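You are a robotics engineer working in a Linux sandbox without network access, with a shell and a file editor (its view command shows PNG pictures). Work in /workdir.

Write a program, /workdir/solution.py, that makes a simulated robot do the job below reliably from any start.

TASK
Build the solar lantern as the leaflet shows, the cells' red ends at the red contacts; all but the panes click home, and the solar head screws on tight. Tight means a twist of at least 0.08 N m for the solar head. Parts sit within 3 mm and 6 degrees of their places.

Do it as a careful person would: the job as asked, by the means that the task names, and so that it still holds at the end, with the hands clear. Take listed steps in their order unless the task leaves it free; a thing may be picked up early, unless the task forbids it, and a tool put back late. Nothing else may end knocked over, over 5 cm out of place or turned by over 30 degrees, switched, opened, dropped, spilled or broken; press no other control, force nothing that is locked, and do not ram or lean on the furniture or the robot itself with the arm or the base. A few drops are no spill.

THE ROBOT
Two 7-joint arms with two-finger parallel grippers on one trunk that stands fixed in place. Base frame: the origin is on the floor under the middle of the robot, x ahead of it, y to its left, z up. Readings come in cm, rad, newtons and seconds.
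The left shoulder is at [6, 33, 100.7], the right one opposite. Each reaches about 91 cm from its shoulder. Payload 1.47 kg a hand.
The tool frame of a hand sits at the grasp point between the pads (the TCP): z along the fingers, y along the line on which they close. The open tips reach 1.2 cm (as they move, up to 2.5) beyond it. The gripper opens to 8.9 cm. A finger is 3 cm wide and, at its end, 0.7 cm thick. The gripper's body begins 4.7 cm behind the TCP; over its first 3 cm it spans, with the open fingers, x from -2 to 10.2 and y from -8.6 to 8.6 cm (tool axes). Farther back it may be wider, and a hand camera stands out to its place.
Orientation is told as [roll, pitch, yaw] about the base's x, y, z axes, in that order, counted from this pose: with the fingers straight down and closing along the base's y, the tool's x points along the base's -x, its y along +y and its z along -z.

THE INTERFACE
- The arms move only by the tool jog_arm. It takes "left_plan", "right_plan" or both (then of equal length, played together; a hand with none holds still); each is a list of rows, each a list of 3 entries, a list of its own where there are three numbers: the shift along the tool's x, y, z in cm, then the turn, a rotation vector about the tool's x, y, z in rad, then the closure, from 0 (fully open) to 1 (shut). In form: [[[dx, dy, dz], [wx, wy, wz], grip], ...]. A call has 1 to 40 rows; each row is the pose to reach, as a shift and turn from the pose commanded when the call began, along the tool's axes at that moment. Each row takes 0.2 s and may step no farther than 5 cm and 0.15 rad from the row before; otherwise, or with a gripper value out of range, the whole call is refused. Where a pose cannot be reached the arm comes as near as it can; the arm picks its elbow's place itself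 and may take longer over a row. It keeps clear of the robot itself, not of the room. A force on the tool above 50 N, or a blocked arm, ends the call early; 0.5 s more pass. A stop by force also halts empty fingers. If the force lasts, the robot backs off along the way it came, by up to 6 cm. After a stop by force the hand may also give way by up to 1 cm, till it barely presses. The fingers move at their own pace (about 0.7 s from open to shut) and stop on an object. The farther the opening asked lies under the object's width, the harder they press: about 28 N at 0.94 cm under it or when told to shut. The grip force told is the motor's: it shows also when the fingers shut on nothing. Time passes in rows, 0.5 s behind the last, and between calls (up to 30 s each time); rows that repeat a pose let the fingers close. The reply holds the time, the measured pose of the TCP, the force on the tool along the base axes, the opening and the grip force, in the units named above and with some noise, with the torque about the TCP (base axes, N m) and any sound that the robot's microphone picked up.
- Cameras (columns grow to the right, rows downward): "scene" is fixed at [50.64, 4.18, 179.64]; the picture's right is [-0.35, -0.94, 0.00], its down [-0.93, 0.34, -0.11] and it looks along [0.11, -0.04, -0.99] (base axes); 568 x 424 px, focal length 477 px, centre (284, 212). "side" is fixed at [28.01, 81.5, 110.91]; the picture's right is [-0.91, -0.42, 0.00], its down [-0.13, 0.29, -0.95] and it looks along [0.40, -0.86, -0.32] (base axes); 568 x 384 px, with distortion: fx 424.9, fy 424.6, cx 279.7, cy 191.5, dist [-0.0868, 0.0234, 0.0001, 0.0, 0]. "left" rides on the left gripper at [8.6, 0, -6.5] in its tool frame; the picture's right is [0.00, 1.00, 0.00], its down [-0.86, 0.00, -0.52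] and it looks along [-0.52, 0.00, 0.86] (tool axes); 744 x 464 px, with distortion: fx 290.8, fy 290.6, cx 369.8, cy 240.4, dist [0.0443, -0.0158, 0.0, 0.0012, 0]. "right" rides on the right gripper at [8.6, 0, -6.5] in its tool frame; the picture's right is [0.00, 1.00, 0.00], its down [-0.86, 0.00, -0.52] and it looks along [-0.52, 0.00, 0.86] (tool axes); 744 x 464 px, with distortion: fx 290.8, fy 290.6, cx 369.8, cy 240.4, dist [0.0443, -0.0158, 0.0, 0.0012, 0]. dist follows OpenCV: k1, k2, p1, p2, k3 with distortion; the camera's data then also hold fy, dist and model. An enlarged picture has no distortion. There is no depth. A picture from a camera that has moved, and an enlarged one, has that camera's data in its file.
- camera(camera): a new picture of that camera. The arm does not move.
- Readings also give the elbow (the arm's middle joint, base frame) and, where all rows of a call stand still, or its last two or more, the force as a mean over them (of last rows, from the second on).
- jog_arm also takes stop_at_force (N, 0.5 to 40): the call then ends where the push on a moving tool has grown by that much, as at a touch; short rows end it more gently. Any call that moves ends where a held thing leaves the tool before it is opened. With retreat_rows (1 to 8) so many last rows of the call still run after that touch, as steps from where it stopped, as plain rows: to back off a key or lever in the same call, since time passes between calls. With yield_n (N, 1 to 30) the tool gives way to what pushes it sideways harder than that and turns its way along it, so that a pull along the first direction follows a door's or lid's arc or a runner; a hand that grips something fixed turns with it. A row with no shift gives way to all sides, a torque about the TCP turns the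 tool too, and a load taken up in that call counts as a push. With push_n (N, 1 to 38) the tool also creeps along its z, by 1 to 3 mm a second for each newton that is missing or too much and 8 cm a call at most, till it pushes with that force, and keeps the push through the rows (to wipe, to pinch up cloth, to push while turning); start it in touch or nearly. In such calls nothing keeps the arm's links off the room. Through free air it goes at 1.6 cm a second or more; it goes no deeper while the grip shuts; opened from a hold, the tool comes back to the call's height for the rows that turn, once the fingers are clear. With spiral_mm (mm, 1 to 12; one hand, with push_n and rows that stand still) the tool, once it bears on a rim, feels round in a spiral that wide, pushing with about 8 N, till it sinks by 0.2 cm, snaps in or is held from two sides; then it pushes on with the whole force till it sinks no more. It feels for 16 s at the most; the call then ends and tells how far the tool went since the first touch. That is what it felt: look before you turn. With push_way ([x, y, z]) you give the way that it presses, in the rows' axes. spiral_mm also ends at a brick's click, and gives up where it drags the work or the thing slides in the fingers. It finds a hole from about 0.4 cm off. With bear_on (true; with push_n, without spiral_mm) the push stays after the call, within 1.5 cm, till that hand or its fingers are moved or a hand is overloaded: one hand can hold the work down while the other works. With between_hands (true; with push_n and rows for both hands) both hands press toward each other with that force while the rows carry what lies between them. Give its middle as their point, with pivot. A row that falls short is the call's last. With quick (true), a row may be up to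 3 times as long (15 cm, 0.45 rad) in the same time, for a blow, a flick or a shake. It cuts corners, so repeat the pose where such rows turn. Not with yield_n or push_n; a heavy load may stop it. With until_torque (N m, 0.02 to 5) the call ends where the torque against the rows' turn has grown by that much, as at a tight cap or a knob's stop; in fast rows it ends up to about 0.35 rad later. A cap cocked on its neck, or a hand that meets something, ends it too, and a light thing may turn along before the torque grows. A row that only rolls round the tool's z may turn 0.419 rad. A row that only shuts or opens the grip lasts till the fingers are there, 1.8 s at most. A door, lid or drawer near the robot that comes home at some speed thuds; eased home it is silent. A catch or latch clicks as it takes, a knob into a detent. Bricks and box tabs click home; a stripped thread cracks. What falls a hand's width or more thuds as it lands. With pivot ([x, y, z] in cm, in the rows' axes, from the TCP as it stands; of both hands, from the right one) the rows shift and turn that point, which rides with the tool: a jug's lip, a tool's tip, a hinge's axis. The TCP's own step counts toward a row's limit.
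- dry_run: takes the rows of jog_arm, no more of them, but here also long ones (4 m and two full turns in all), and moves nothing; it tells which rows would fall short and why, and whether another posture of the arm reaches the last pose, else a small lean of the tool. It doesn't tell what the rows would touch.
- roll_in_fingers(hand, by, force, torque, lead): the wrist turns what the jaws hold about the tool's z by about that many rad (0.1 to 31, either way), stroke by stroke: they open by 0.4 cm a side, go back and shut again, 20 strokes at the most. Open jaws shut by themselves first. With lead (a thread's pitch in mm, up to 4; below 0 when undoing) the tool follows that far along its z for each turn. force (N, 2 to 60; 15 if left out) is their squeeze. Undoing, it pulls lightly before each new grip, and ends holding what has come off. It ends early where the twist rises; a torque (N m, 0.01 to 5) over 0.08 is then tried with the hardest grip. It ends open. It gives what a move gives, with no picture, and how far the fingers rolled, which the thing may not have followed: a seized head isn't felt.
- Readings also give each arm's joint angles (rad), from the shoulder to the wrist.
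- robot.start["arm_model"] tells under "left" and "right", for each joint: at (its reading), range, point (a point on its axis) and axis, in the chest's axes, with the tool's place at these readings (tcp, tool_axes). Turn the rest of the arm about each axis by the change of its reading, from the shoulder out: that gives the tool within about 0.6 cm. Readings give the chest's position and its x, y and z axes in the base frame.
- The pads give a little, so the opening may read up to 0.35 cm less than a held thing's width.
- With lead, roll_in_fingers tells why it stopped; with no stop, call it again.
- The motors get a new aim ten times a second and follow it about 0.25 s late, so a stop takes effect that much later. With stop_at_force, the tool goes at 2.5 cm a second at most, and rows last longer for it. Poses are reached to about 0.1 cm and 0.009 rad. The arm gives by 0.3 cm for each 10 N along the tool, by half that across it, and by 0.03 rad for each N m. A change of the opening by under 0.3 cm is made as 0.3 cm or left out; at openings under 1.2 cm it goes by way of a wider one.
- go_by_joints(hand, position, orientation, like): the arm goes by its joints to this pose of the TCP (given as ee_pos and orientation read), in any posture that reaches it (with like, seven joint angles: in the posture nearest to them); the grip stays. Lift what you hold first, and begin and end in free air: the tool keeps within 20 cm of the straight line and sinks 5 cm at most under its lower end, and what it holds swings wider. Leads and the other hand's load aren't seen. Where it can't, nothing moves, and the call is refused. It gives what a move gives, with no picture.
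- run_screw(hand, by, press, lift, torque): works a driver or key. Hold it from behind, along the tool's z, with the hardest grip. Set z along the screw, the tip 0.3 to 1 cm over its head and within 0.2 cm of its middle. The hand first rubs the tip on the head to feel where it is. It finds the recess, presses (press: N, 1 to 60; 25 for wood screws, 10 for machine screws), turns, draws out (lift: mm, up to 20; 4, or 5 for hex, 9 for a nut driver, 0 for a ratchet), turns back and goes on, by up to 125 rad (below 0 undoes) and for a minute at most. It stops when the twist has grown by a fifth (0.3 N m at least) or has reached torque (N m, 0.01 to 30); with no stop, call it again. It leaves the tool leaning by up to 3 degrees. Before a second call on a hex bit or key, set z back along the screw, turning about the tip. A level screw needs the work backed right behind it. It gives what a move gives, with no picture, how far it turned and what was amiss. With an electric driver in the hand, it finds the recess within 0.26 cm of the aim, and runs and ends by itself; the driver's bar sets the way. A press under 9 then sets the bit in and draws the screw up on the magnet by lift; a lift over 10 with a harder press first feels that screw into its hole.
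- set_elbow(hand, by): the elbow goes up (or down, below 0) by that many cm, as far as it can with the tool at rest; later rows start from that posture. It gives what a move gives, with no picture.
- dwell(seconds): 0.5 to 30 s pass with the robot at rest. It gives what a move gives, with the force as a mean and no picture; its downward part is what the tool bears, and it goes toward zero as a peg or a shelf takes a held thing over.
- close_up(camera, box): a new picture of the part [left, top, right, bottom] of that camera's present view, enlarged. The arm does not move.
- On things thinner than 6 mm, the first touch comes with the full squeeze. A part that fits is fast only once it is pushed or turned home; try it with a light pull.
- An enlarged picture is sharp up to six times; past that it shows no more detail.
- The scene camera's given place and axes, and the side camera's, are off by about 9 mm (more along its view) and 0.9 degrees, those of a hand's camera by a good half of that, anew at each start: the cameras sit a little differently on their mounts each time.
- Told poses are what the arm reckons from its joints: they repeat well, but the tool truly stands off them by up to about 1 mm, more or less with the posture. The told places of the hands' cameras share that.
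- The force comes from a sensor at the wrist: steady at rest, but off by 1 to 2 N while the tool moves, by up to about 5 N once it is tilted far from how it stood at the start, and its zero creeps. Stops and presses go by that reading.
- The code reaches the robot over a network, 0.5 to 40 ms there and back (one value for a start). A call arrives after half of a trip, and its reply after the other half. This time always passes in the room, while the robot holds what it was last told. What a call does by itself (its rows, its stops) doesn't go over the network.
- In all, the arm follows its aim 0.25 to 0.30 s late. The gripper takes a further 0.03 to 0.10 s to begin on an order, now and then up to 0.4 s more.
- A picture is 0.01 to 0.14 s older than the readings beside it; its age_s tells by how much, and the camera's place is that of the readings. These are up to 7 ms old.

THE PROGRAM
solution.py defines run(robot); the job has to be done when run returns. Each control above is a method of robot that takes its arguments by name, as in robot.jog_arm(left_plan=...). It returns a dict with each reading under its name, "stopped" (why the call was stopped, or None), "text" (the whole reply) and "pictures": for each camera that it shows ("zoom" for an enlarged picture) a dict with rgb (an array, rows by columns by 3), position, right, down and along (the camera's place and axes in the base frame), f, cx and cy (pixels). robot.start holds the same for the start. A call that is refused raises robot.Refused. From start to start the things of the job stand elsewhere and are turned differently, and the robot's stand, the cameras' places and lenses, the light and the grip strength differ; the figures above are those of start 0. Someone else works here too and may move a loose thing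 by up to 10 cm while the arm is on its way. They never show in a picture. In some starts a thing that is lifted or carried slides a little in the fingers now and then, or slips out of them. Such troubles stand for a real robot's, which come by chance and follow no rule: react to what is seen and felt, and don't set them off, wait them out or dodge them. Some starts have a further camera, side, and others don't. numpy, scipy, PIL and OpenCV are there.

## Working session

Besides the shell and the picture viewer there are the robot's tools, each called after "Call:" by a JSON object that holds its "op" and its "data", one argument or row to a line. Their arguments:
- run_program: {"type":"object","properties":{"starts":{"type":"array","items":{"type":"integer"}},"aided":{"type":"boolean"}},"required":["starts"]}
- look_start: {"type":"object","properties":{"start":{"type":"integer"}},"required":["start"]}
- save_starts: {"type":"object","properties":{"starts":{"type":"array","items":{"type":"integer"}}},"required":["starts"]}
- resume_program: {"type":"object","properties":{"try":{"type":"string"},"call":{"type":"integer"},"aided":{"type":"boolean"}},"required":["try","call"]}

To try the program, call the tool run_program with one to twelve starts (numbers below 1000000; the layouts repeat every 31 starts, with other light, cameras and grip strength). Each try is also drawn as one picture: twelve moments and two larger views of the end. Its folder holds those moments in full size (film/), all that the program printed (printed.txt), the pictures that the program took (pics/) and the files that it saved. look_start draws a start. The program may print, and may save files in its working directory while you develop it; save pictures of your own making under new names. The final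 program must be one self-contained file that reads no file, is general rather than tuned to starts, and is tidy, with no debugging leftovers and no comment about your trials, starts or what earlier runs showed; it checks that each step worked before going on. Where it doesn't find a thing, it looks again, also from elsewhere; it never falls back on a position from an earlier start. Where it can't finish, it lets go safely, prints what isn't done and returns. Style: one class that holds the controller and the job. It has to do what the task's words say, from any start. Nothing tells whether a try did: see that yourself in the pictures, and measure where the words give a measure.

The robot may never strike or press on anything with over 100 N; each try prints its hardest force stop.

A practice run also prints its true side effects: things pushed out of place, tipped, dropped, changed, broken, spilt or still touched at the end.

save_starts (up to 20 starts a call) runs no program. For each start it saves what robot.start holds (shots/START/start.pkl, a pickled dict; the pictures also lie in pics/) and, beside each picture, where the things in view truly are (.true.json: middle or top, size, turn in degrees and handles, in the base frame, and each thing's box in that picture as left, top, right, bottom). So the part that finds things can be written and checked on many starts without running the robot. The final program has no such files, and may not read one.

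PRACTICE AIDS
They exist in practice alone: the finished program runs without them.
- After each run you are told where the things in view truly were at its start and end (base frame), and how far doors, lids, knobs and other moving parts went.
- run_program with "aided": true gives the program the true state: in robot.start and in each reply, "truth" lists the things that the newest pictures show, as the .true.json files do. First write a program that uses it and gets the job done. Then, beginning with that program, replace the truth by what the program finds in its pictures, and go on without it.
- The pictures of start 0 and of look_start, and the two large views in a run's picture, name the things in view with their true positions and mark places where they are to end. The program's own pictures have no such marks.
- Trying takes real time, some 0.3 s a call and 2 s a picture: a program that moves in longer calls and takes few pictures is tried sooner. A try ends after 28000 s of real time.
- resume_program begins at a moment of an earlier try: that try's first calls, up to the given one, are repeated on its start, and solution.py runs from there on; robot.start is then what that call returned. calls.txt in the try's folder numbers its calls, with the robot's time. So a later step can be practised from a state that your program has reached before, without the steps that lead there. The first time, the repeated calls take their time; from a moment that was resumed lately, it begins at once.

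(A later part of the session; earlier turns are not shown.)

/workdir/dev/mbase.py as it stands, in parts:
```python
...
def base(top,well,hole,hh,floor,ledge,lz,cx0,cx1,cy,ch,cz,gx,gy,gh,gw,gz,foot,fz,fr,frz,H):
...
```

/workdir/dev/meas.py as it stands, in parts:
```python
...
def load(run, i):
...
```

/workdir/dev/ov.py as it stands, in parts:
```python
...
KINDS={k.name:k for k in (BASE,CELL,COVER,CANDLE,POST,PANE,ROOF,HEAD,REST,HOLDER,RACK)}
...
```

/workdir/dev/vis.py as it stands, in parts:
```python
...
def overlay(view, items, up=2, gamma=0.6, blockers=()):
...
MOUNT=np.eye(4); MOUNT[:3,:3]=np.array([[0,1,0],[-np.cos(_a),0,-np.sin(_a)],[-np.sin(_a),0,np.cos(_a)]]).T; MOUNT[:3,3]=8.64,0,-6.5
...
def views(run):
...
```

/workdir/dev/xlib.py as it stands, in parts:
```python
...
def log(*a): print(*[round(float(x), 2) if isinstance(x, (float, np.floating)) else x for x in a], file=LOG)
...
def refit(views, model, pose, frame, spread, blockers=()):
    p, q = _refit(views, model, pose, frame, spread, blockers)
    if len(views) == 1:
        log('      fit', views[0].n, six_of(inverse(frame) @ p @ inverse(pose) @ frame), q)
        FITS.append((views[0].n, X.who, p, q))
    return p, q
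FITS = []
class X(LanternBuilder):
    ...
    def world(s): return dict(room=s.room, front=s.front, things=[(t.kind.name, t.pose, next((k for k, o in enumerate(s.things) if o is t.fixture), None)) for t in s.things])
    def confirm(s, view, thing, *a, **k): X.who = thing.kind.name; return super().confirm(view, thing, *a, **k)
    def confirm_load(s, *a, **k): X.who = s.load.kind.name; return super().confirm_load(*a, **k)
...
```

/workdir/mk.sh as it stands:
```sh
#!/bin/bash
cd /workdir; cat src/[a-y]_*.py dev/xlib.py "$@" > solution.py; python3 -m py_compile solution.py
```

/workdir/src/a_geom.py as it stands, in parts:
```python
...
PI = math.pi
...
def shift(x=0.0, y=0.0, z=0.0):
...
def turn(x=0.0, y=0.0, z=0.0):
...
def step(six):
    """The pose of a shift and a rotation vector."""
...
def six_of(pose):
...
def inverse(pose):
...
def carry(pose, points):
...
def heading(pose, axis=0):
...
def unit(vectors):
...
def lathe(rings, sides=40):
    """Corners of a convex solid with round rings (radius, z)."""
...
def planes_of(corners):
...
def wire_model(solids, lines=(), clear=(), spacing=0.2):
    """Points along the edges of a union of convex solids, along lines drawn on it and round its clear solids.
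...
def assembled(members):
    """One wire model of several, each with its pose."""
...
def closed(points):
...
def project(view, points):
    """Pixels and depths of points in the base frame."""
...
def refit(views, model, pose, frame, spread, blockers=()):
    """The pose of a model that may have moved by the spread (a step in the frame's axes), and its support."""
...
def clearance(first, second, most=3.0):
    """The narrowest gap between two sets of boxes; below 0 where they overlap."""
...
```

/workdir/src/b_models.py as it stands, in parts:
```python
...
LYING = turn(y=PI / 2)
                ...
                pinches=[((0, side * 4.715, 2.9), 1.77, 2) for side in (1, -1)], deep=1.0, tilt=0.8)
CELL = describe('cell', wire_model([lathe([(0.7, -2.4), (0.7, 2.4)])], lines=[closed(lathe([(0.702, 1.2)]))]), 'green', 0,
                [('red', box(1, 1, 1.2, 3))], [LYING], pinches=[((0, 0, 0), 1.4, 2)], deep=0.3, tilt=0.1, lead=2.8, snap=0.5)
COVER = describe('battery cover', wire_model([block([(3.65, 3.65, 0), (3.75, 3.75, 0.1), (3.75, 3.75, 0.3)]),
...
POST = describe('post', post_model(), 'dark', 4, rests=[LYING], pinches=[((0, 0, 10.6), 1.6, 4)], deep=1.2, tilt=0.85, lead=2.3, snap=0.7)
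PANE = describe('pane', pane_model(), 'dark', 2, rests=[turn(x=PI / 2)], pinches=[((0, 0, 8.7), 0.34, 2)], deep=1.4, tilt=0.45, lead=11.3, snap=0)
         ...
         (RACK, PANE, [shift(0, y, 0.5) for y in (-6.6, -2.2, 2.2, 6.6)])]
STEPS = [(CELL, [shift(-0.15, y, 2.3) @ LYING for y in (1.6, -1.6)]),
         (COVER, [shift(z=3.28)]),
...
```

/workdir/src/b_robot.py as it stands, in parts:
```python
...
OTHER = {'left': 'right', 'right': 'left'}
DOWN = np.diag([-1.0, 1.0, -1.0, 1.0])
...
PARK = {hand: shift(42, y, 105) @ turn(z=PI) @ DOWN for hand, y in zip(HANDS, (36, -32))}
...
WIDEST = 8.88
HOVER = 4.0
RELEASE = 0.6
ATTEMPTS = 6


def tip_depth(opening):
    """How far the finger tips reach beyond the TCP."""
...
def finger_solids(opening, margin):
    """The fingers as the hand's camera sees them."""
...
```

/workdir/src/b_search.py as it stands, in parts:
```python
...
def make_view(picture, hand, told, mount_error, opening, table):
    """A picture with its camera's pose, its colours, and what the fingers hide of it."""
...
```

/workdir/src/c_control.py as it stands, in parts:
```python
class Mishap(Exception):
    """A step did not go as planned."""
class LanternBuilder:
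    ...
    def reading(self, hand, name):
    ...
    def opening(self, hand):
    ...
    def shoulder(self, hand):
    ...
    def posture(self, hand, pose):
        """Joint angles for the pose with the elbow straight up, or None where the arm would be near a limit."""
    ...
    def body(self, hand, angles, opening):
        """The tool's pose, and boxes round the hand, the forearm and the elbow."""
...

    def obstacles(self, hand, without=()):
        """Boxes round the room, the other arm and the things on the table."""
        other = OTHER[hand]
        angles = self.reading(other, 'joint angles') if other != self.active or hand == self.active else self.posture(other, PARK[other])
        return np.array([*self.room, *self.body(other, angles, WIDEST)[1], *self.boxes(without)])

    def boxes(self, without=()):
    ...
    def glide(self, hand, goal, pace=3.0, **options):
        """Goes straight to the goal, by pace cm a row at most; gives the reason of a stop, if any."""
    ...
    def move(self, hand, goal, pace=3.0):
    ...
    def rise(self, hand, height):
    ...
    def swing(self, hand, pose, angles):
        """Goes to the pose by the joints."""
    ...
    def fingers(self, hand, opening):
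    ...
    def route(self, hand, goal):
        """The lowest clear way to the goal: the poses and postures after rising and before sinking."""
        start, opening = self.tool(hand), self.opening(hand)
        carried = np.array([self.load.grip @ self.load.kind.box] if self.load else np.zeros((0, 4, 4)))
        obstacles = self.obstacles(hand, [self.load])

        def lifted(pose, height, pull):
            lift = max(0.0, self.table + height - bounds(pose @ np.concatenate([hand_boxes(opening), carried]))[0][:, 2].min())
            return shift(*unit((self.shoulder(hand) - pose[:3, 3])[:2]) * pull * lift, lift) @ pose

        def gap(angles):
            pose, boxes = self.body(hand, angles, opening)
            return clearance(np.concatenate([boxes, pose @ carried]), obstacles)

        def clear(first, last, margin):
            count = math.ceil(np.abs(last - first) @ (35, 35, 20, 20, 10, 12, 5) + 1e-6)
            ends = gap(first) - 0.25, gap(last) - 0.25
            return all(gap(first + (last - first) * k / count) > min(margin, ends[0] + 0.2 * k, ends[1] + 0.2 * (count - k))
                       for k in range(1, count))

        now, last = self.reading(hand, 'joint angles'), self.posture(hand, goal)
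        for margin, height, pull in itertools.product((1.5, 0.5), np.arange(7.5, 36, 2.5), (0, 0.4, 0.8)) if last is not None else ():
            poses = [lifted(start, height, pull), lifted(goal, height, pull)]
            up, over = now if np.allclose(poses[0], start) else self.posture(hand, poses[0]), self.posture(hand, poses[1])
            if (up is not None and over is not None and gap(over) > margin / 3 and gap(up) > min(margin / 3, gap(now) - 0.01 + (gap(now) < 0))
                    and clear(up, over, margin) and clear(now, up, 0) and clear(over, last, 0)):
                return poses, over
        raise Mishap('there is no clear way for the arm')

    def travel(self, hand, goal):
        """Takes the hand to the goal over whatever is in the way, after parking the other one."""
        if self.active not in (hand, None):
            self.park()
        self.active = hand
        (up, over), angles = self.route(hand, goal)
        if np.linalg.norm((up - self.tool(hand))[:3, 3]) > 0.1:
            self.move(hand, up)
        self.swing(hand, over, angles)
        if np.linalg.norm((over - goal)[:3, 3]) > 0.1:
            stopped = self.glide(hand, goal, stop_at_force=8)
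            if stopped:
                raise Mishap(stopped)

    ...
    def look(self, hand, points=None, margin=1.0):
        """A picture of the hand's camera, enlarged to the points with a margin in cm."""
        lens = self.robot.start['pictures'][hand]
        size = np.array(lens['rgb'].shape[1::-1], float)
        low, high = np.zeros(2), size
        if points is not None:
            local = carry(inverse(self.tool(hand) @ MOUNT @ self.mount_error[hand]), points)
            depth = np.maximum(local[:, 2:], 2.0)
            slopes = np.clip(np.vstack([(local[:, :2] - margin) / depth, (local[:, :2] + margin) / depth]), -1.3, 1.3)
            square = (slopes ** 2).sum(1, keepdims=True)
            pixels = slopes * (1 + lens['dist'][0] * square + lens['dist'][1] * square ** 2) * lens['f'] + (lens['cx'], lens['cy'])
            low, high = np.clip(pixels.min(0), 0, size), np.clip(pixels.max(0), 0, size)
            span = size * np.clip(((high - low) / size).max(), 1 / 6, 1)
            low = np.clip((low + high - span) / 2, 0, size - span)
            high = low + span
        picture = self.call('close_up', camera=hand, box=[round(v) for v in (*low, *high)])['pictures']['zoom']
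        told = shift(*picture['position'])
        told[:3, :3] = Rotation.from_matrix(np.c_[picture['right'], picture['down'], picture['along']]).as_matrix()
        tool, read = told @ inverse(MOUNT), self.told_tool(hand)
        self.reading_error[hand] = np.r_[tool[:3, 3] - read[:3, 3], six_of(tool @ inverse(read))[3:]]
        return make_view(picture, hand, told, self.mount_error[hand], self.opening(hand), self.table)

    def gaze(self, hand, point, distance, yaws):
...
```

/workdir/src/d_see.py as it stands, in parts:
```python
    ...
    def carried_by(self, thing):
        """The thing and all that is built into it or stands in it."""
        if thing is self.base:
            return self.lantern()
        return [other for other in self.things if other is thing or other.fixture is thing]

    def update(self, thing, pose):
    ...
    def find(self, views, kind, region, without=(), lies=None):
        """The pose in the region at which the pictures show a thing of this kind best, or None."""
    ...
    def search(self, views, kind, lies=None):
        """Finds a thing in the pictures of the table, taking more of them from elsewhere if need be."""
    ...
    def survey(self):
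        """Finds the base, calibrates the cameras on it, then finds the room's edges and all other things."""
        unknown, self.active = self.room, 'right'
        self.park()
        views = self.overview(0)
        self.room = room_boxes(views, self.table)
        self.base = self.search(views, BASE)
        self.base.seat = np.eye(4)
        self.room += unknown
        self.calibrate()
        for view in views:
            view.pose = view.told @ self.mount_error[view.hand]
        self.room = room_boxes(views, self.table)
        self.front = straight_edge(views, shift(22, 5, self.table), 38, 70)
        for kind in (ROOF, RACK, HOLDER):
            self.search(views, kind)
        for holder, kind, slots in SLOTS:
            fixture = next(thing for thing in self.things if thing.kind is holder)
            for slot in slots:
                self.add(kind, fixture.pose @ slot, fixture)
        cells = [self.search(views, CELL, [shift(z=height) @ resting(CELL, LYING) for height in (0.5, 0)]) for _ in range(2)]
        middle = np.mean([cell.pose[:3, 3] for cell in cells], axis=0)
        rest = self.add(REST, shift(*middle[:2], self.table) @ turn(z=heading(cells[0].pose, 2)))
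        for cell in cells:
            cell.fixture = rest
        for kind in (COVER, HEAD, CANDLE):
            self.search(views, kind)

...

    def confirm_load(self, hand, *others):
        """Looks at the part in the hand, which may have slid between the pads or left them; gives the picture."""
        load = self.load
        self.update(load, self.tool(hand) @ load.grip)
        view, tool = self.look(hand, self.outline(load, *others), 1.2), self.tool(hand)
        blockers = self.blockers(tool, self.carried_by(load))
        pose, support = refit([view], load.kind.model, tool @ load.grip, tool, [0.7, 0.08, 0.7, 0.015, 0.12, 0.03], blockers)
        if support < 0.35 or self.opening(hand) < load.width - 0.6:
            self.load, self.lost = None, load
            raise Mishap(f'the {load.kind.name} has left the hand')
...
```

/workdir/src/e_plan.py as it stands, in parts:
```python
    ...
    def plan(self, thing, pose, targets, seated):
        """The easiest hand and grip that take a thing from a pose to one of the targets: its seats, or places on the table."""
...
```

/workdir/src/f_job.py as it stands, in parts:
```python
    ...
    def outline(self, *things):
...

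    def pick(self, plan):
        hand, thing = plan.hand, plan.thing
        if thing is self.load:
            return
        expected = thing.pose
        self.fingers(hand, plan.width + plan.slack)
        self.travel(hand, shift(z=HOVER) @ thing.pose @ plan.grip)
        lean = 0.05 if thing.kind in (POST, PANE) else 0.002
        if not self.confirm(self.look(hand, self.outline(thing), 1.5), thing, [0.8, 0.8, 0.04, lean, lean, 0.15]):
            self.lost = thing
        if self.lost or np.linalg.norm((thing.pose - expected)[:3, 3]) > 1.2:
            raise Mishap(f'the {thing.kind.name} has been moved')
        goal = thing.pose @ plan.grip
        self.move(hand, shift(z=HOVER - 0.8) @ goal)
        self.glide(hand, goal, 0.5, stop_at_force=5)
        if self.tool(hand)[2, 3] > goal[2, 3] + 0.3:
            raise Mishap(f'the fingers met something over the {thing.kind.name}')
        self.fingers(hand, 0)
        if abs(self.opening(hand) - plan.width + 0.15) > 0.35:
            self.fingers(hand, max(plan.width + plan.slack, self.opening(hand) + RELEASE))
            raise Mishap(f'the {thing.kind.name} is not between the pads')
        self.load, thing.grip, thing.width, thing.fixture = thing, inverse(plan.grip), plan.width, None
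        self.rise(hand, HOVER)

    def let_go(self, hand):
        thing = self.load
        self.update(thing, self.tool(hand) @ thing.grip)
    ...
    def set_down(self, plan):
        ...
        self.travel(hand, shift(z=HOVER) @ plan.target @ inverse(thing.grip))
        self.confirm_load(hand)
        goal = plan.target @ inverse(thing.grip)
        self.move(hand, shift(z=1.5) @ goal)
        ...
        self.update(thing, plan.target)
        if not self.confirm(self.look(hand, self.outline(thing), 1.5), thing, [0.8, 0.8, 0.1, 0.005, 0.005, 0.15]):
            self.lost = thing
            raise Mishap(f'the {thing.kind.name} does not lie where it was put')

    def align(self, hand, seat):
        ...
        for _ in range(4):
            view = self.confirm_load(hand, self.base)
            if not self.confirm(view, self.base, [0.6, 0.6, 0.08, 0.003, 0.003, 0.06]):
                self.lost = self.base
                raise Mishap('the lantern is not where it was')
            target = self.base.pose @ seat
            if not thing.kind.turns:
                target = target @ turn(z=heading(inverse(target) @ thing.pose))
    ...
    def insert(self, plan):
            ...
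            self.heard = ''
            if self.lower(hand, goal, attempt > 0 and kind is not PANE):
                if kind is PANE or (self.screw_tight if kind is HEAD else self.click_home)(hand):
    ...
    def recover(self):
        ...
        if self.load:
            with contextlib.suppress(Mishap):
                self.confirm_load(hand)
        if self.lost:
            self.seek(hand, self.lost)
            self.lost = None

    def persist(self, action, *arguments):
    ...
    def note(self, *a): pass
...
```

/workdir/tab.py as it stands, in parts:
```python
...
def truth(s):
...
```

View /workdir/view/m.png

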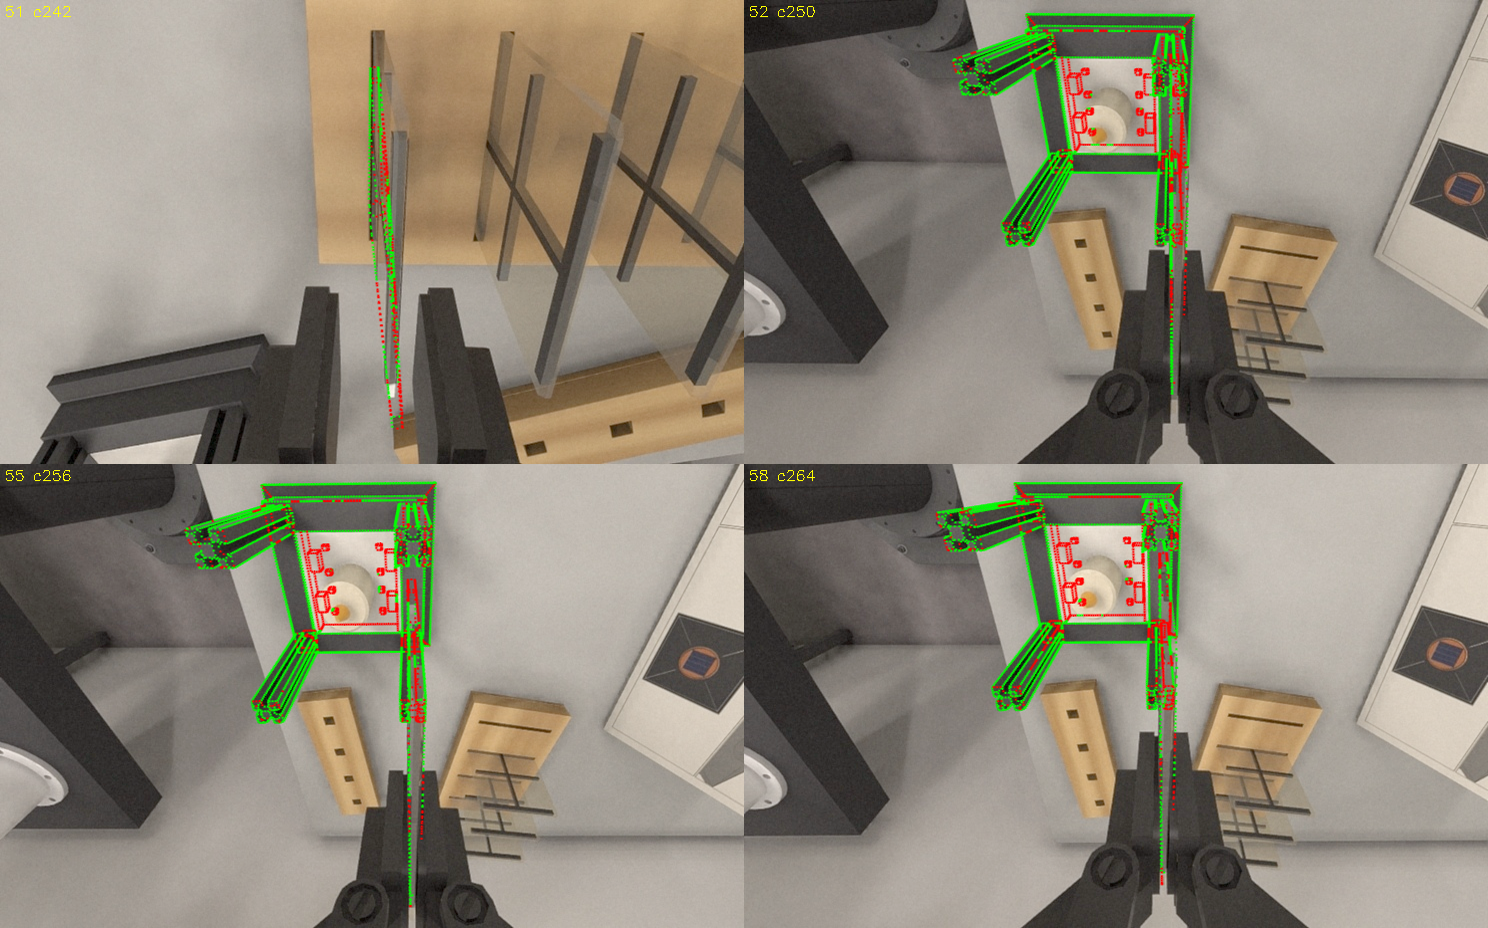

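```bash
cd /workdir/dev && cat > g1.py <<'E'
from ov import *
NAME={'cell':'rechargeable cell','battery cover':'battery cover','candle':'electric candle','post':'corner post','pane':'lantern pane','roof':'lantern roof','solar head':'solar head','base':'lantern base'}
def mid(k,p): return (p@KINDS[k].box)[:3,3]
def truth_of(v,k,p):
    c=[np.array([*t['centre'][:2],np.mean(t['foot_top_z'])]) for t in v.truth if t['name']==NAME[k]]
    return min(c,key=lambda c:np.linalg.norm(c-mid(k,p))) if c else np.full(3,np.nan)
if __name__=='__main__':
  for run in sys.argv[2:]:
    V=views(run); d=sorted(glob.glob(f'/workdir/runs/{int(run.split("_")[0]):03d}_start'+run.split('_')[1]))[0]; F=pickle.load(open(d+'/fits.pkl','rb'))
    for (n,w,p,q),(n2,w2,p2,q2) in zip(F,F[1:]):
        if n==n2 and w2=='base' and w==sys.argv[1]:
            T=V[n].told@inverse(MOUNT); R=T[:3,:3].T
            e=mid(w,p)-truth_of(V[n],w,p); eb=mid(w2,p2)-truth_of(V[n],w2,p2)
            print(run,n,'load err(tool)',R@e,'base err',R@eb,'rel',R@(e-eb),'grip',six_of(inverse(T)@p)[:3],(R@p[:3,2]).round(3))
E
python -c "
from vis import *
print(views('18_34')[20].truth[:3])"; python g1.py cell 18_34 17_37 14_37
```

```text
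[{'name': 'lantern base', 'centre': [55.9, -7.9, 75.8], 'size': [12.8, 12.8, 3.6], 'yaw': -180.0, 'tilt': 0, 'foot_top_z': [74.0, 77.6]}, {'name': 'lantern pane', 'centre': [72.2, -23.3, 79.6], 'size': [8.2, 0.3, 10.2], 'yaw': -15.0, 'tilt': 2, 'foot_top_z': [74.5, 84.7]}, {'name': 'lantern pane', 'centre': [71.0, -27.5, 79.6], 'size': [8.2, 0.3, 10.2], 'yaw': -15.0, 'tilt': 2, 'foot_top_z': [74.5, 84.7]}]
18_34 19 load err(tool) [0.209 0.069 0.008] base err [ 0.128  0.11  -0.011] rel [ 0.081 -0.041  0.019] grip [0.019 0.087 2.209] [-0.999 -0.002 -0.049]
18_34 20 load err(tool) [0.187 0.101 0.108] base err [ 0.146  0.114 -0.011] rel [ 0.041 -0.013  0.119] grip [-0.009  0.084  2.263] [-0.999 -0.005 -0.042]
18_34 21 load err(tool) [0.202 0.099 0.084] base err [ 0.173  0.106 -0.016] rel [ 0.028 -0.007  0.1  ] grip [-0.004  0.085  2.26 ] [-0.999 -0.005 -0.04 ]
18_34 24 load err(tool) [0.175 0.058 0.032] base err [ 0.156  0.128 -0.01 ] rel [ 0.019 -0.07   0.042] grip [0.062 0.085 2.289] [-0.999 -0.005 -0.045]
18_34 25 load err(tool) [0.185 0.074 0.093] base err [ 0.145  0.147 -0.001] rel [ 0.04  -0.073  0.094] grip [0.072 0.087 2.278] [-0.999 -0.003 -0.043]
18_34 26 load err(tool) [0.166 0.079 0.02 ] base err [ 0.131  0.113 -0.019] rel [ 0.035 -0.034  0.039] grip [0.078 0.087 2.272] [-0.999 -0.003 -0.042]
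17_37 16 load err(tool) [-0.032  0.037 -0.01 ] base err [ 0.1    0.041 -0.09 ] rel [-0.131 -0.004  0.08 ] grip [-0.099  0.025  2.332] [0.999 0.004 0.032]
17_37 17 load err(tool) [-0.047  0.091 -0.044] base err [ 0.081  0.046 -0.09 ] rel [-0.128  0.045  0.046] grip [-0.088  0.022  2.312] [0.999 0.004 0.036]
17_37 20 load err(tool) [ 0.002  0.118 -0.009] base err [ 0.096  0.105 -0.067] rel [-0.094  0.012  0.058] grip [-0.081  0.026  2.228] [0.999 0.005 0.04 ]
17_37 21 load err(tool) [-0.008  0.053 -0.062] base err [ 0.098  0.093 -0.104] rel [-0.106 -0.04   0.041] grip [-0.071  0.026  2.198] [0.999 0.003 0.047]
14_37 16 load err(tool) [-0.037  0.094 -0.031] base err [ 0.112  0.098 -0.085] rel [-0.149 -0.004  0.054] grip [-0.103  0.069  2.462] [ 1.   -0.    0.02]
14_37 17 load err(tool) [ 0.066  0.167 -0.109] base err [ 0.103  0.065 -0.11 ] rel [-0.037  0.102  0.002] grip [-0.064  0.095  2.388] [ 0.999 -0.014  0.031]
14_37 18 load err(tool) [ 0.028  0.129 -0.132] base err [ 0.116  0.07  -0.115] rel [-0.088  0.058 -0.017] grip [-0.053  0.099  2.363] [ 0.999 -0.017  0.036]
14_37 19 load err(tool) [ 0.095  0.186 -0.261] base err [ 0.093  0.072 -0.115] rel [ 0.002  0.114 -0.147] grip [-0.019  0.101  2.283] [ 0.998 -0.016  0.054]
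14_37 22 load err(tool) [-0.003  0.118  0.051] base err [ 0.077  0.087 -0.094] rel [-0.08   0.031  0.146] grip [-0.153  0.048  2.282] [1.    0.    0.021]
14_37 23 load err(tool) [0.02  0.128 0.012] base err [ 0.062  0.076 -0.053] rel [-0.042  0.053  0.065] grip [-0.123  0.052  2.232] [ 1.    -0.001  0.026]
14_37 24 load err(tool) [ 0.036  0.082 -0.011] base err [ 0.057  0.081 -0.073] rel [-0.021  0.001  0.062] grip [-0.115  0.051  2.211] [ 1.    -0.     0.031]
14_37 25 load err(tool) [-0.007  0.09   0.023] base err [ 0.049  0.076 -0.074] rel [-0.057  0.015  0.097] grip [-0.118  0.052  2.236] [ 1.    -0.001  0.019]
14_37 26 load err(tool) [-0.019  0.157 -0.058] base err [ 0.064  0.1   -0.084] rel [-0.083  0.057  0.026] grip [-0.122  0.054  2.224] [ 0.999 -0.001  0.032]
14_37 27 load err(tool) [ 0.036  0.152 -0.016] base err [ 0.061  0.092 -0.072] rel [-0.024  0.06   0.056] grip [-0.115  0.052  2.225] [1.    0.001 0.022]
```

```bash
cd /workdir/dev && cat > g2.py <<'E'
from ov import *
ims=[]
for run,i in (('18_34',20),('17_37',17)):
    V=views(run); d=sorted(glob.glob(f'/workdir/runs/{int(run.split("_")[0]):03d}_start'+run.split('_')[1]))[0]; F=pickle.load(open(d+'/fits.pkl','rb'))
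    p=[p for n,w,p,q in F if n==i and w=='cell'][0]
    im=overlay(V[i],[(CELL.model,p)],up=3,gamma=.6); c=project(V[i],p[None,:3,3])[0][0]*3
    ims.append(im[int(c[1])-420:int(c[1])+280,int(c[0])-250:int(c[0])+250])
    print([t['size'] for t in V[i].truth if 'cell' in t['name']])
h=min(i.shape[0] for i in ims); cv2.imwrite('/workdir/view/m.png',np.hstack([i[:h] for i in ims]))
E
python g2.py
```

```text
[[5.0, 1.4, 1.4], [5.0, 1.4, 1.4]]
[[5.0, 1.4, 1.4], [5.0, 1.4, 1.4]]
```

View /workdir/view/m.png

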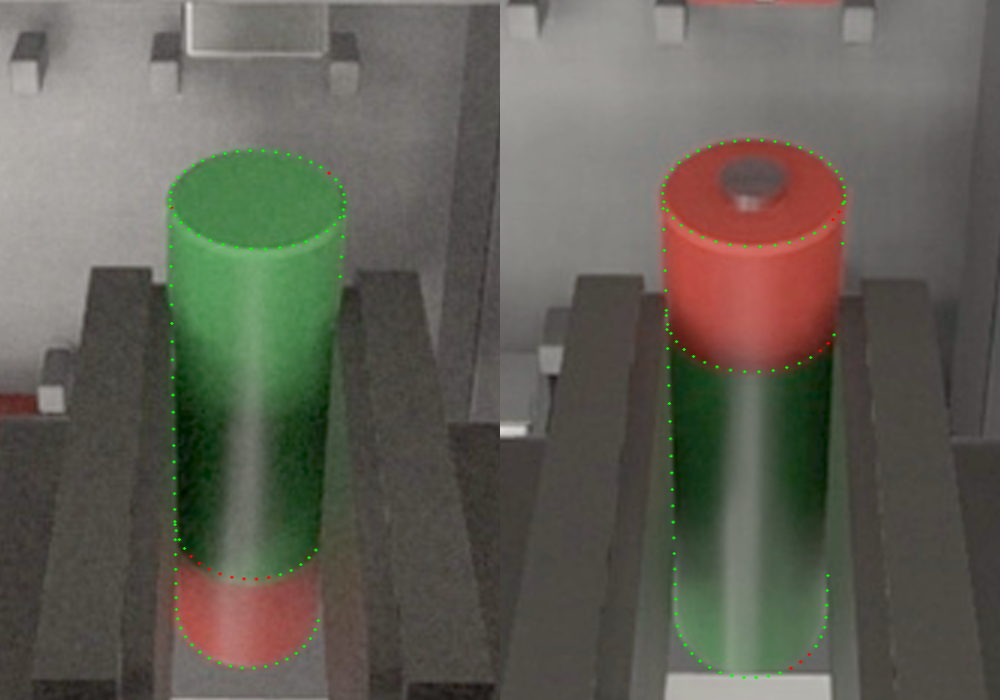

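```bash
cd /workdir/dev && cat > g3.py <<'E'
from ov import *
from g1 import truth_of
def make(lo,hi,ring,r,b): return wire_model([lathe([(r-b,lo),(r,lo+b),(r,hi-b),(r-b,hi)])],lines=[closed(lathe([(r+.002,ring)]))]) if b>0 else wire_model([lathe([(r,lo),(r,hi)])],lines=[closed(lathe([(r+.002,ring)]))])
data=[]
for run,ids in (('18_34',(19,24)),('17_37',(16,20)),('14_37',(22,))):
    V=views(run); d=sorted(glob.glob(f'/workdir/runs/{int(run.split("_")[0]):03d}_start'+run.split('_')[1]))[0]; F=pickle.load(open(d+'/fits.pkl','rb'))
    for i in ids:
        v=V[i]; T=v.told@inverse(MOUNT); v.blockers=[([planes_of(s) for s in finger_solids(v.opening+.3,0.08)],T)]
        p0=[p for n,p,f in v.things if n=='cell']; p0=min(p0,key=lambda p:np.linalg.norm((p-T)[:3,3])); data.append((v,T,p0))
for par in [(-2.4,2.4,1.2,.7,0),(-2.5,2.4,1.2,.7,0),(-2.5,2.4,1.2,.7,.05),(-2.5,2.35,1.2,.7,.05),(-2.5,2.3,1.15,.7,.05),(-2.5,2.4,1.25,.7,.05),(-2.5,2.38,1.2,.7,.03),(-2.5,2.4,1.2,.71,.05)]:
    M=make(*par); out=[]
    for v,T,p0 in data:
        p,q=refit([v],M,p0,T@shift(z=2.25),[.7,.08,.7,.015,.12,.03]); p2,q2=refit([v],M,p0,T@shift(z=2.25),[.7,.08,.03,.015,.003,.03])
        f=T@shift(z=2.25); e=six_of(inverse(f)@p@inverse(p0)@f); e2=six_of(inverse(f)@p2@inverse(p0)@f); out.append([e[0],e[2],e[4],q,e2[0],q2])
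    out=np.array(out); print(par,'x',out[:,0].round(2),'z',out[:,1].round(2),'pitch',out[:,2].round(3),'q',out[:,3].mean().round(2),'| x',out[:,4].round(2),out[:,5].mean().round(2))
E
python g3.py
```

```text
(-2.4, 2.4, 1.2, 0.7, 0) x [-0.05  0.04 -0.01 -0.15 -0.22] z [0.   0.08 0.01 0.03 0.03] pitch [-0.054 -0.048 -0.006 -0.047 -0.043] q 0.88 | x [ 0.    0.12  0.01 -0.09 -0.16] 0.81
(-2.5, 2.4, 1.2, 0.7, 0) x [-0.2  -0.1  -0.04 -0.21 -0.27] z [0.11 0.14 0.07 0.13 0.11] pitch [-0.04  -0.037  0.006 -0.038 -0.033] q 0.85 | x [-0.1   0.02  0.   -0.08 -0.16] 0.89
(-2.5, 2.4, 1.2, 0.7, 0.05) x [ 0.01  0.13  0.07  0.03 -0.01] z [-0.09 -0.09 -0.02 -0.12 -0.16] pitch [-0.003 -0.004 -0.002 -0.012 -0.004] q 0.86 | x [-0.04  0.08  0.06 -0.04 -0.12] 0.83
(-2.5, 2.35, 1.2, 0.7, 0.05) x [0.01 0.14 0.15 0.12 0.08] z [-0.1  -0.11 -0.07 -0.18 -0.21] pitch [-0.007 -0.009 -0.005 -0.014 -0.006] q 0.81 | x [-0.04  0.08  0.11  0.01 -0.07] 0.77
(-2.5, 2.3, 1.15, 0.7, 0.05) x [0.02 0.16 0.22 0.19 0.14] z [-0.13 -0.15 -0.11 -0.21 -0.24] pitch [-0.014 -0.014 -0.01  -0.019 -0.011] q 0.81 | x [-0.05  0.07  0.15  0.06 -0.02] 0.74
(-2.5, 2.4, 1.25, 0.7, 0.05) x [-0.02  0.11  0.07  0.05  0.01] z [-0.05 -0.07 -0.03 -0.14 -0.17] pitch [-0.002 -0.004 -0.001 -0.009 -0.001] q 0.83 | x [-0.05  0.08  0.06 -0.04 -0.12] 0.77
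(-2.5, 2.38, 1.2, 0.7, 0.03) x [-0.11 -0.01  0.05 -0.04 -0.11] z [ 0.03  0.05  0.01 -0.04 -0.04] pitch [-0.027 -0.034 -0.003 -0.024 -0.022] q 0.84 | x [-0.06  0.07  0.06 -0.04 -0.11] 0.81
(-2.5, 2.4, 1.2, 0.71, 0.05) x [-0.05  0.07  0.01 -0.03 -0.07] z [-0.03 -0.03  0.04 -0.05 -0.09] pitch [-0.009 -0.011 -0.008 -0.018 -0.01 ] q 0.82 | x [-0.05  0.08  0.05 -0.05 -0.12] 0.81
```

```bash
cd /workdir && cat > dev/rep.py <<'E'
def rep(p,a,b):
    p='/workdir/'+p; s=open(p).read(); assert s.count(a)==1,(p,a,s.count(a)); open(p,'w').write(s.replace(a,b))
def fn(p,name,new):
    """replace a method or function"""
    import re
    p='/workdir/'+p; s=open(p).read()
    m=re.search(r'^( *)def '+name+r'\(.*?(?=^\1(?:def |# ---|@)|^(?:def |class |# ---|@)|\Z)',s,re.S|re.M); assert m,name
    tail=m.group(0)[len(m.group(0).rstrip('\n')):]
    open(p,'w').write(s[:m.start()]+(new.strip('\n')+tail if new.strip() else '')+s[m.end():])
E
python - <<'E'
import sys; sys.path.insert(0,'dev')
from rep import *
rep('src/b_models.py',"[shift(-0.15, y, 2.3) @ LYING","[shift(0, y, 2.3) @ LYING")
rep('src/b_models.py',"""wire_model([lathe([(0.7, -2.4), (0.7, 2.4)])], lines=[closed(lathe([(0.702, 1.2)]))]), 'green', 0,
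                [""","""wire_model([lathe([(0.65, -2.5), (0.7, -2.45), (0.7, 2.35), (0.65, 2.4)])], lines=[closed(lathe([(0.702, 1.2)]))]),
                'green', 0, [""")
C='src/c_control.py'
fn(C,'obstacles','''
    def obstacles(self, hand, without=(), parked=True):
        """Boxes round the room, the things on the table and the other arm, be it parked or where it is."""
        other = OTHER[hand]
        angles = self.posture(other, PARK[other]) if parked else self.reading(other, 'joint angles')
        return np.array([*self.room, *self.body(other, angles, WIDEST)[1], *self.boxes(without)])
''')
rep(C,"""        carried = np.array([self.load.grip @ self.load.kind.box] if self.load else np.zeros((0, 4, 4)))
        obstacles = self.obstacles(hand, [self.load])
""","""        load = self.load if hand == self.active else None
        carried = np.array([load.grip @ load.kind.box] if load else np.zeros((0, 4, 4)))
        obstacles = self.obstacles(hand, [load], parked=False)
""")
fn(C,'travel','''
    def convey(self, hand, goal):
        """Takes the hand to the goal over whatever is in the way."""
        (up, over), angles = self.route(hand, goal)
        if np.linalg.norm((up - self.tool(hand))[:3, 3]) > 0.1:
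            self.move(hand, up)
        self.swing(hand, over, angles)
        if np.linalg.norm((over - goal)[:3, 3]) > 0.1:
            stopped = self.glide(hand, goal, stop_at_force=8)
            if stopped:
                raise Mishap(stopped)
''')
fn(C,'park','''
    def park(self, hand):
        if np.abs(self.tool(hand) - PARK[hand]).max() > 0.5:
            self.convey(hand, PARK[hand])

    def travel(self, hand, goal):
        """Parks the other hand, then takes this one to the goal."""
        self.park(OTHER[hand])
        self.active = hand
        self.convey(hand, goal)
''')
rep(C,"""        return make_view(picture, hand, told, self.mount_error[hand], self.opening(hand), self.table)
""","""        opening = self.load.width + 0.2 if self.load and hand == self.active else self.opening(hand)
        return make_view(picture, hand, told, self.mount_error[hand], opening, self.table)
""")
fn(C,'gaze','''
    def viewpoint(self, hand, point, distance, ways, parked=True):
        """A pose from which the hand's camera points at the point from that far: the first of the ways (bearing,
        outward tilt and yaw of the tool) that is within reach and clear, or None."""
        obstacles = self.obstacles(hand, [self.load] if parked else [], parked)
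        for bearing, tilt, yaw in ways:
            pose = turn(z=bearing) @ turn(y=-tilt) @ turn(z=yaw) @ DOWN
            pose[:3, 3] = point - carry(pose @ MOUNT, unit(np.array([0, -0.15, 1])) * distance)
            angles = self.posture(hand, pose)
            if angles is not None and clearance(self.body(hand, angles, WIDEST)[1], obstacles) > (1.5 if parked else 2.9):
                return pose
        return None

    def bearing(self, hand, point):
        return math.atan2(*(point - self.shoulder(hand))[1::-1])

    def gaze(self, hand, point, distance, yaws):
        """Points the hand's camera at the point, with the tool as upright as the arm allows; tells whether it could."""
        pose = self.viewpoint(hand, point, distance, itertools.product([self.bearing(hand, point)], np.arange(0, 1.0, 0.15), yaws))
        if pose is not None:
            self.travel(hand, pose)
        return pose is not None

    def side_views(self):
        """The picture, if it can be had, that the free hand takes of the lantern and of the face of the pane over it."""
        hand, pane = OTHER[self.active], self.load
        point = pane.pose[:3, 3]
        bearings = [self.bearing(hand, point) + swing for swing in (0, 0.3, -0.3, 0.6, -0.6, 0.9, -0.9)]
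        ways = [(bearing, tilt, 0) for bearing in bearings for tilt in (0.6, 0.45, 0.75) if abs(math.sin(bearing - heading(pane.pose))) > 0.55]
        if np.abs(self.tool(hand) - PARK[hand]).max() < 0.5:
            pose = self.viewpoint(hand, point, 36, ways, parked=False)
            if pose is None:
                return []
            self.convey(hand, pose)
        view = self.look(hand, self.outline(pane, self.base), 1.5)
        view.blockers.append(([planes_of(solid) for solid in finger_solids(pane.width, 0.15)], self.tool(self.active)))
        return [view]
''')
D='src/d_see.py'
rep(D,"""        unknown, self.active = self.room, 'right'
        self.park()
""","""        unknown = self.room
""")
fn(D,'confirm','''
    def fit(self, view, thing, spread):
        """The pose of a thing, with what is built into it or stands in it, near where it should be; None if it is not there."""
        members = self.carried_by(thing)
        model = assembled([(member.kind.model, inverse(thing.pose) @ member.pose) for member in members])
        centre = (thing.pose @ thing.kind.box)[:3, 3]
        frame = thing.pose if abs(thing.pose[2, 2]) > 0.9 else shift(*centre) @ turn(z=heading(thing.pose, 2))
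        pose, support = refit([view], model, thing.pose, frame, spread, self.blockers(thing.pose, members))
        return pose if support > 0.45 else None

    def confirm(self, view, thing, spread):
        """Updates a thing's pose from a picture; it counts as lost if it is not there."""
        pose = self.fit(view, thing, spread)
        if pose is None:
            self.lost = thing
            raise Mishap(f'the {thing.kind.name} is not where it was')
        self.update(thing, pose)
''')
fn(D,'confirm_load','''
    def look_at_load(self, *others):
        hand, load = self.active, self.load
        self.update(load, self.tool(hand) @ load.grip)
        return self.look(hand, self.outline(load, *others), 1.2)

    def pinches(self, width):
        """Tells whether the opening fits a part of that width."""
        return -min(0.45, width / 2) < self.opening(self.active) - width < 0.25

    def confirm_load(self, views):
        """Fits the part in the hand, which may have slid between the pads or left them."""
        load, tool = self.load, self.tool(self.active)
        if not self.pinches(load.width):
            self.load, self.lost = None, load
            raise Mishap(f'the {load.kind.name} has left the hand')
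        frame, blockers = tool @ shift(z=tip_depth(load.width) - 0.7), self.blockers(tool, self.carried_by(load))
        pose, support = refit(views, load.kind.model, tool @ load.grip, frame, [0.1, 0.08, 0.06, 0.01, 0.005, 0.02], blockers)
        if load.kind is not PANE or len(views) > 1:
            slid, borne_out = refit(views, load.kind.model, tool @ load.grip, frame, [1.2, 0.08, 1.2, 0.015, 0.2, 0.03], blockers)
            pose = slid if borne_out > support + 0.06 else pose
        self.update(load, pose)
        load.grip = inverse(tool) @ pose
''')
rep(D,"""                if thing is self.base:
                    pose = pose @ turn(z=PI / 2 * round(heading(inverse(pose) @ thing.pose) / (PI / 2)))
""","""                if thing.kind.turns and pose[2, 2] > 0.9:
                    pose = min((pose @ turn(z=2 * PI * k / thing.kind.turns) for k in range(thing.kind.turns)),
                               key=lambda alike: np.abs(alike - thing.pose)[:3, :3].sum())
""")
F='src/f_job.py'
fn(F,'pick','''
    def pick(self, plan):
        hand, thing = plan.hand, plan.thing
        if thing is self.load:
            return
        expected = thing.pose
        self.fingers(hand, plan.width + plan.slack)
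        self.travel(hand, shift(z=HOVER) @ thing.pose @ plan.grip)
        subject = thing.fixture if thing.fixture and thing.kind is PANE else thing
        lean = 0.05 if subject.kind is POST else 0.002
        self.confirm(self.look(hand, self.outline(subject), 1.5), subject, [0.8, 0.8, 0.04, lean, lean, 0.15])
        if np.linalg.norm((thing.pose - expected)[:3, 3]) > 1.2:
            raise Mishap(f'the {thing.kind.name} has been moved')
        goal = thing.pose @ plan.grip
        self.move(hand, shift(z=HOVER - 0.8) @ goal)
        self.glide(hand, goal, 0.5, stop_at_force=5)
        if self.tool(hand)[2, 3] > goal[2, 3] + 0.3:
            raise Mishap(f'the fingers met something over the {thing.kind.name}')
        self.fingers(hand, 0)
        if not self.pinches(plan.width):
            self.fingers(hand, max(plan.width + plan.slack, self.opening(hand) + RELEASE))
            raise Mishap(f'the {thing.kind.name} is not between the pads')
        missed = six_of(inverse(self.tool(hand)) @ goal) * (1, 0, 1, 0, 1, 0)
        self.load, thing.grip, thing.width, thing.fixture = thing, step(missed) @ inverse(plan.grip), plan.width, None
        self.rise(hand, HOVER)
''')
rep(F,"""        self.confirm_load(hand)
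        goal""","""        self.confirm_load([self.look_at_load()])
        goal""")
rep(F,"""        if not self.confirm(self.look(hand, self.outline(thing), 1.5), thing, [0.8, 0.8, 0.1, 0.005, 0.005, 0.15]):
            self.lost = thing
            raise Mishap(f'the {thing.kind.name} does not lie where it was put')
""","""        self.confirm(self.look(hand, self.outline(thing), 1.5), thing, [0.8, 0.8, 0.1, 0.005, 0.005, 0.15])
""")
rep(F,"""            view = self.confirm_load(hand, self.base)
            if not self.confirm(view, self.base, [0.6, 0.6, 0.08, 0.003, 0.003, 0.06]):
                self.lost = self.base
                raise Mishap('the lantern is not where it was')
""","""            views = [self.look_at_load(self.base)]
            self.confirm(views[0], self.base, NUDGED)
            for view in self.side_views() if thing.kind is PANE else ():
                seen = self.fit(view, self.base, [0.4, 0.4, 0.4, 0.004, 0.004, 0.004])
                if seen is not None:
                    view.pose = self.base.pose @ inverse(seen) @ view.pose
                    views.append(view)
            self.confirm_load(views)
""")
rep(F,"attempt > 0 and kind is not PANE","kind is CELL or attempt > 0 and kind is not PANE")
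rep(F,"""        self.confirm(view, self.base, [0.6, 0.6, 0.08, 0.003, 0.003, 0.06])
        thing.pose = self.base.pose @ seat
        seen = self.confirm(view, thing, [0.3, 0.3, 0.4, 0.02, 0.02, 0.03])
        self.note(f'placed {kind.name}', seen, six_of(inverse(self.base.pose @ seat) @ thing.pose))
""","""        with contextlib.suppress(Mishap):
            self.confirm(view, self.base, NUDGED)
        thing.pose = self.base.pose @ seat
        seen = self.fit(view, thing, [0.3, 0.3, 0.4, 0.02, 0.02, 0.03])
        self.note(f'placed {kind.name}', seen is not None and six_of(inverse(self.base.pose @ seat) @ seen))
""")
rep(F,"                self.confirm_load(hand)\n","                self.confirm_load([self.look_at_load()])\n")
rep(F,"        self.park()","        self.park(self.active)")
rep('src/b_robot.py','ATTEMPTS = 6\n','ATTEMPTS = 6\nNUDGED = (0.6, 0.6, 0.08, 0.003, 0.003, 0.06)\n')
X='dev/xlib.py'
rep(X,"def confirm(s, view, thing, *a, **k): X.who = thing.kind.name; return super().confirm(view, thing, *a, **k)","def fit(s, view, thing, *a, **k): X.who = thing.kind.name; return super().fit(view, thing, *a, **k)\n    def find(s, *a, **k): X.who = None; return super().find(*a, **k)")
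rep(X,"""    if len(views) == 1:
        log('      fit', views[0].n, six_of(inverse(frame) @ p @ inverse(pose) @ frame), q)
        FITS.append((views[0].n, X.who, p, q))""","""    if X.who:
        log('      fit', X.who, [v.n for v in views], six_of(inverse(frame) @ p @ inverse(pose) @ frame), q)
        for v in views: FITS.append((v.n, X.who, p, q))""")
E
./mk.sh dev/full.py; python -c "import solution"; cat dev/fake.py dev/fk.sh
```

```text
"""kinematic planner test on the true layouts"""
import sys, glob, pickle, time, traceback
sys.path.insert(0,'/workdir/dev')
exec(compile(''.join(open(f).read() for f in sorted(glob.glob('/workdir/src/[a-y]_*.py'))),'all','exec'))
np.set_printoptions(precision=2,suppress=True,linewidth=200)
class R:
    class Refused(Exception): pass
class F(LanternBuilder):
    def __init__(s,start):
        r=R(); r.start=start; super().__init__(r); s.q={h:np.array(start[h+'_joint angles']) for h in HANDS}; s.w=dict.fromkeys(HANDS,WIDEST); s.log=[]
    def reading(s,h,n): return s.q[h]
    def tool(s,h): return s.arm(h,s.q[h])[0]
    def opening(s,h): return round(s.w[h],2)
    def fingers(s,h,w): s.w[h]=w
    def glide(s,h,g,*a,**k):
        q=s.posture(h,g)
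        if q is None: raise Mishap('glide unreachable')
        s.q[h]=q
    def swing(s,h,p,q): s.q[h]=q
    def pick(s,p):
        s.fingers(p.hand,p.width+p.slack); s.travel(p.hand,shift(z=HOVER)@p.thing.pose@p.grip); s.w[p.hand]=p.width
        s.load,p.thing.grip,p.thing.fixture=p.thing,inverse(p.grip),None
        t=lambda T: math.acos(min(1,-(T@p.grip)[2,2]))
        s.log.append(f"{p.thing.kind.name[-4:]}{p.hand[0].upper()}"+(f"{t(p.thing.pose):.1f}/{t(p.target):.1f}" if t(p.thing.pose)+t(p.target)>.05 else '')+(f"[{p.cost:.1f}]" if p.cost>2.5 else ''))
    def set_down(s,p):
        s.travel(p.hand,shift(z=HOVER)@p.target@p.grip); s.update(p.thing,p.target); s.load=None; s.log[-1]+=f">({p.target[0,3]:.0f},{p.target[1,3]:.0f})"
    def insert(s,p):
        s.travel(p.hand,shift(z=p.thing.kind.lead)@p.target@p.grip); s.glide(p.hand,p.target@p.grip); s.let_go(p); p.thing.pose=p.target; p.thing.seat=inverse(s.base.pose)@p.target
    def survey(s):
        D=s.data; s.active='right'; s.park(); s.look=lambda *a:None; s.overview(0); s.room=s.room+D['room']
        s.log.append('cal___'+''.join(str(int(s.gaze(h,D['things'][0][1][:3,3]+(0,0,2),38,[y]))) for h in HANDS[::-1] for y in (-0.7,-2.0,2.0,0.7)))
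        D=s.data; s.room=D['room']; s.front=D['front']; K={k.name:k for k in (BASE,CELL,COVER,CANDLE,POST,PANE,ROOF,HEAD,REST,HOLDER,RACK)}
        for n,p,f in D['things']: s.add(K[n],p)
        for t,(n,p,f) in zip(s.things,D['things']): t.fixture=None if f is None else s.things[f]
        s.base=s.things[0]; s.base.seat=np.eye(4)
if __name__=='__main__':
    st=pickle.load(open('/workdir/shots/0/start.pkl','rb'))
    for n in sys.argv[1:]:
        f=F(st); f.data=pickle.load(open(f'/workdir/dev/worlds/{n}.pkl','rb')); t0=time.time()
        try: f.build(); e=''
        except Mishap as m: e='FAIL '+str(m)
        print(n,f"({f.data['things'][0][1][0,3]:.0f},{f.data['things'][0][1][1,3]:.0f})",*[l for l in f.log if len(l)>5],e,f'{time.time()-t0:.0f}s',flush=True)
#!/bin/bash
cd /workdir; A=(); B=(); i=0; for n in "$@"; do if (( i++ % 2 )); then B+=($n); else A+=($n); fi; done
python3 dev/fake.py "${A[@]}" > /tmp/a.txt 2>&1 & python3 dev/fake.py "${B[@]}" > /tmp/b.txt 2>&1; wait; sort -n /tmp/a.txt /tmp/b.txt
```

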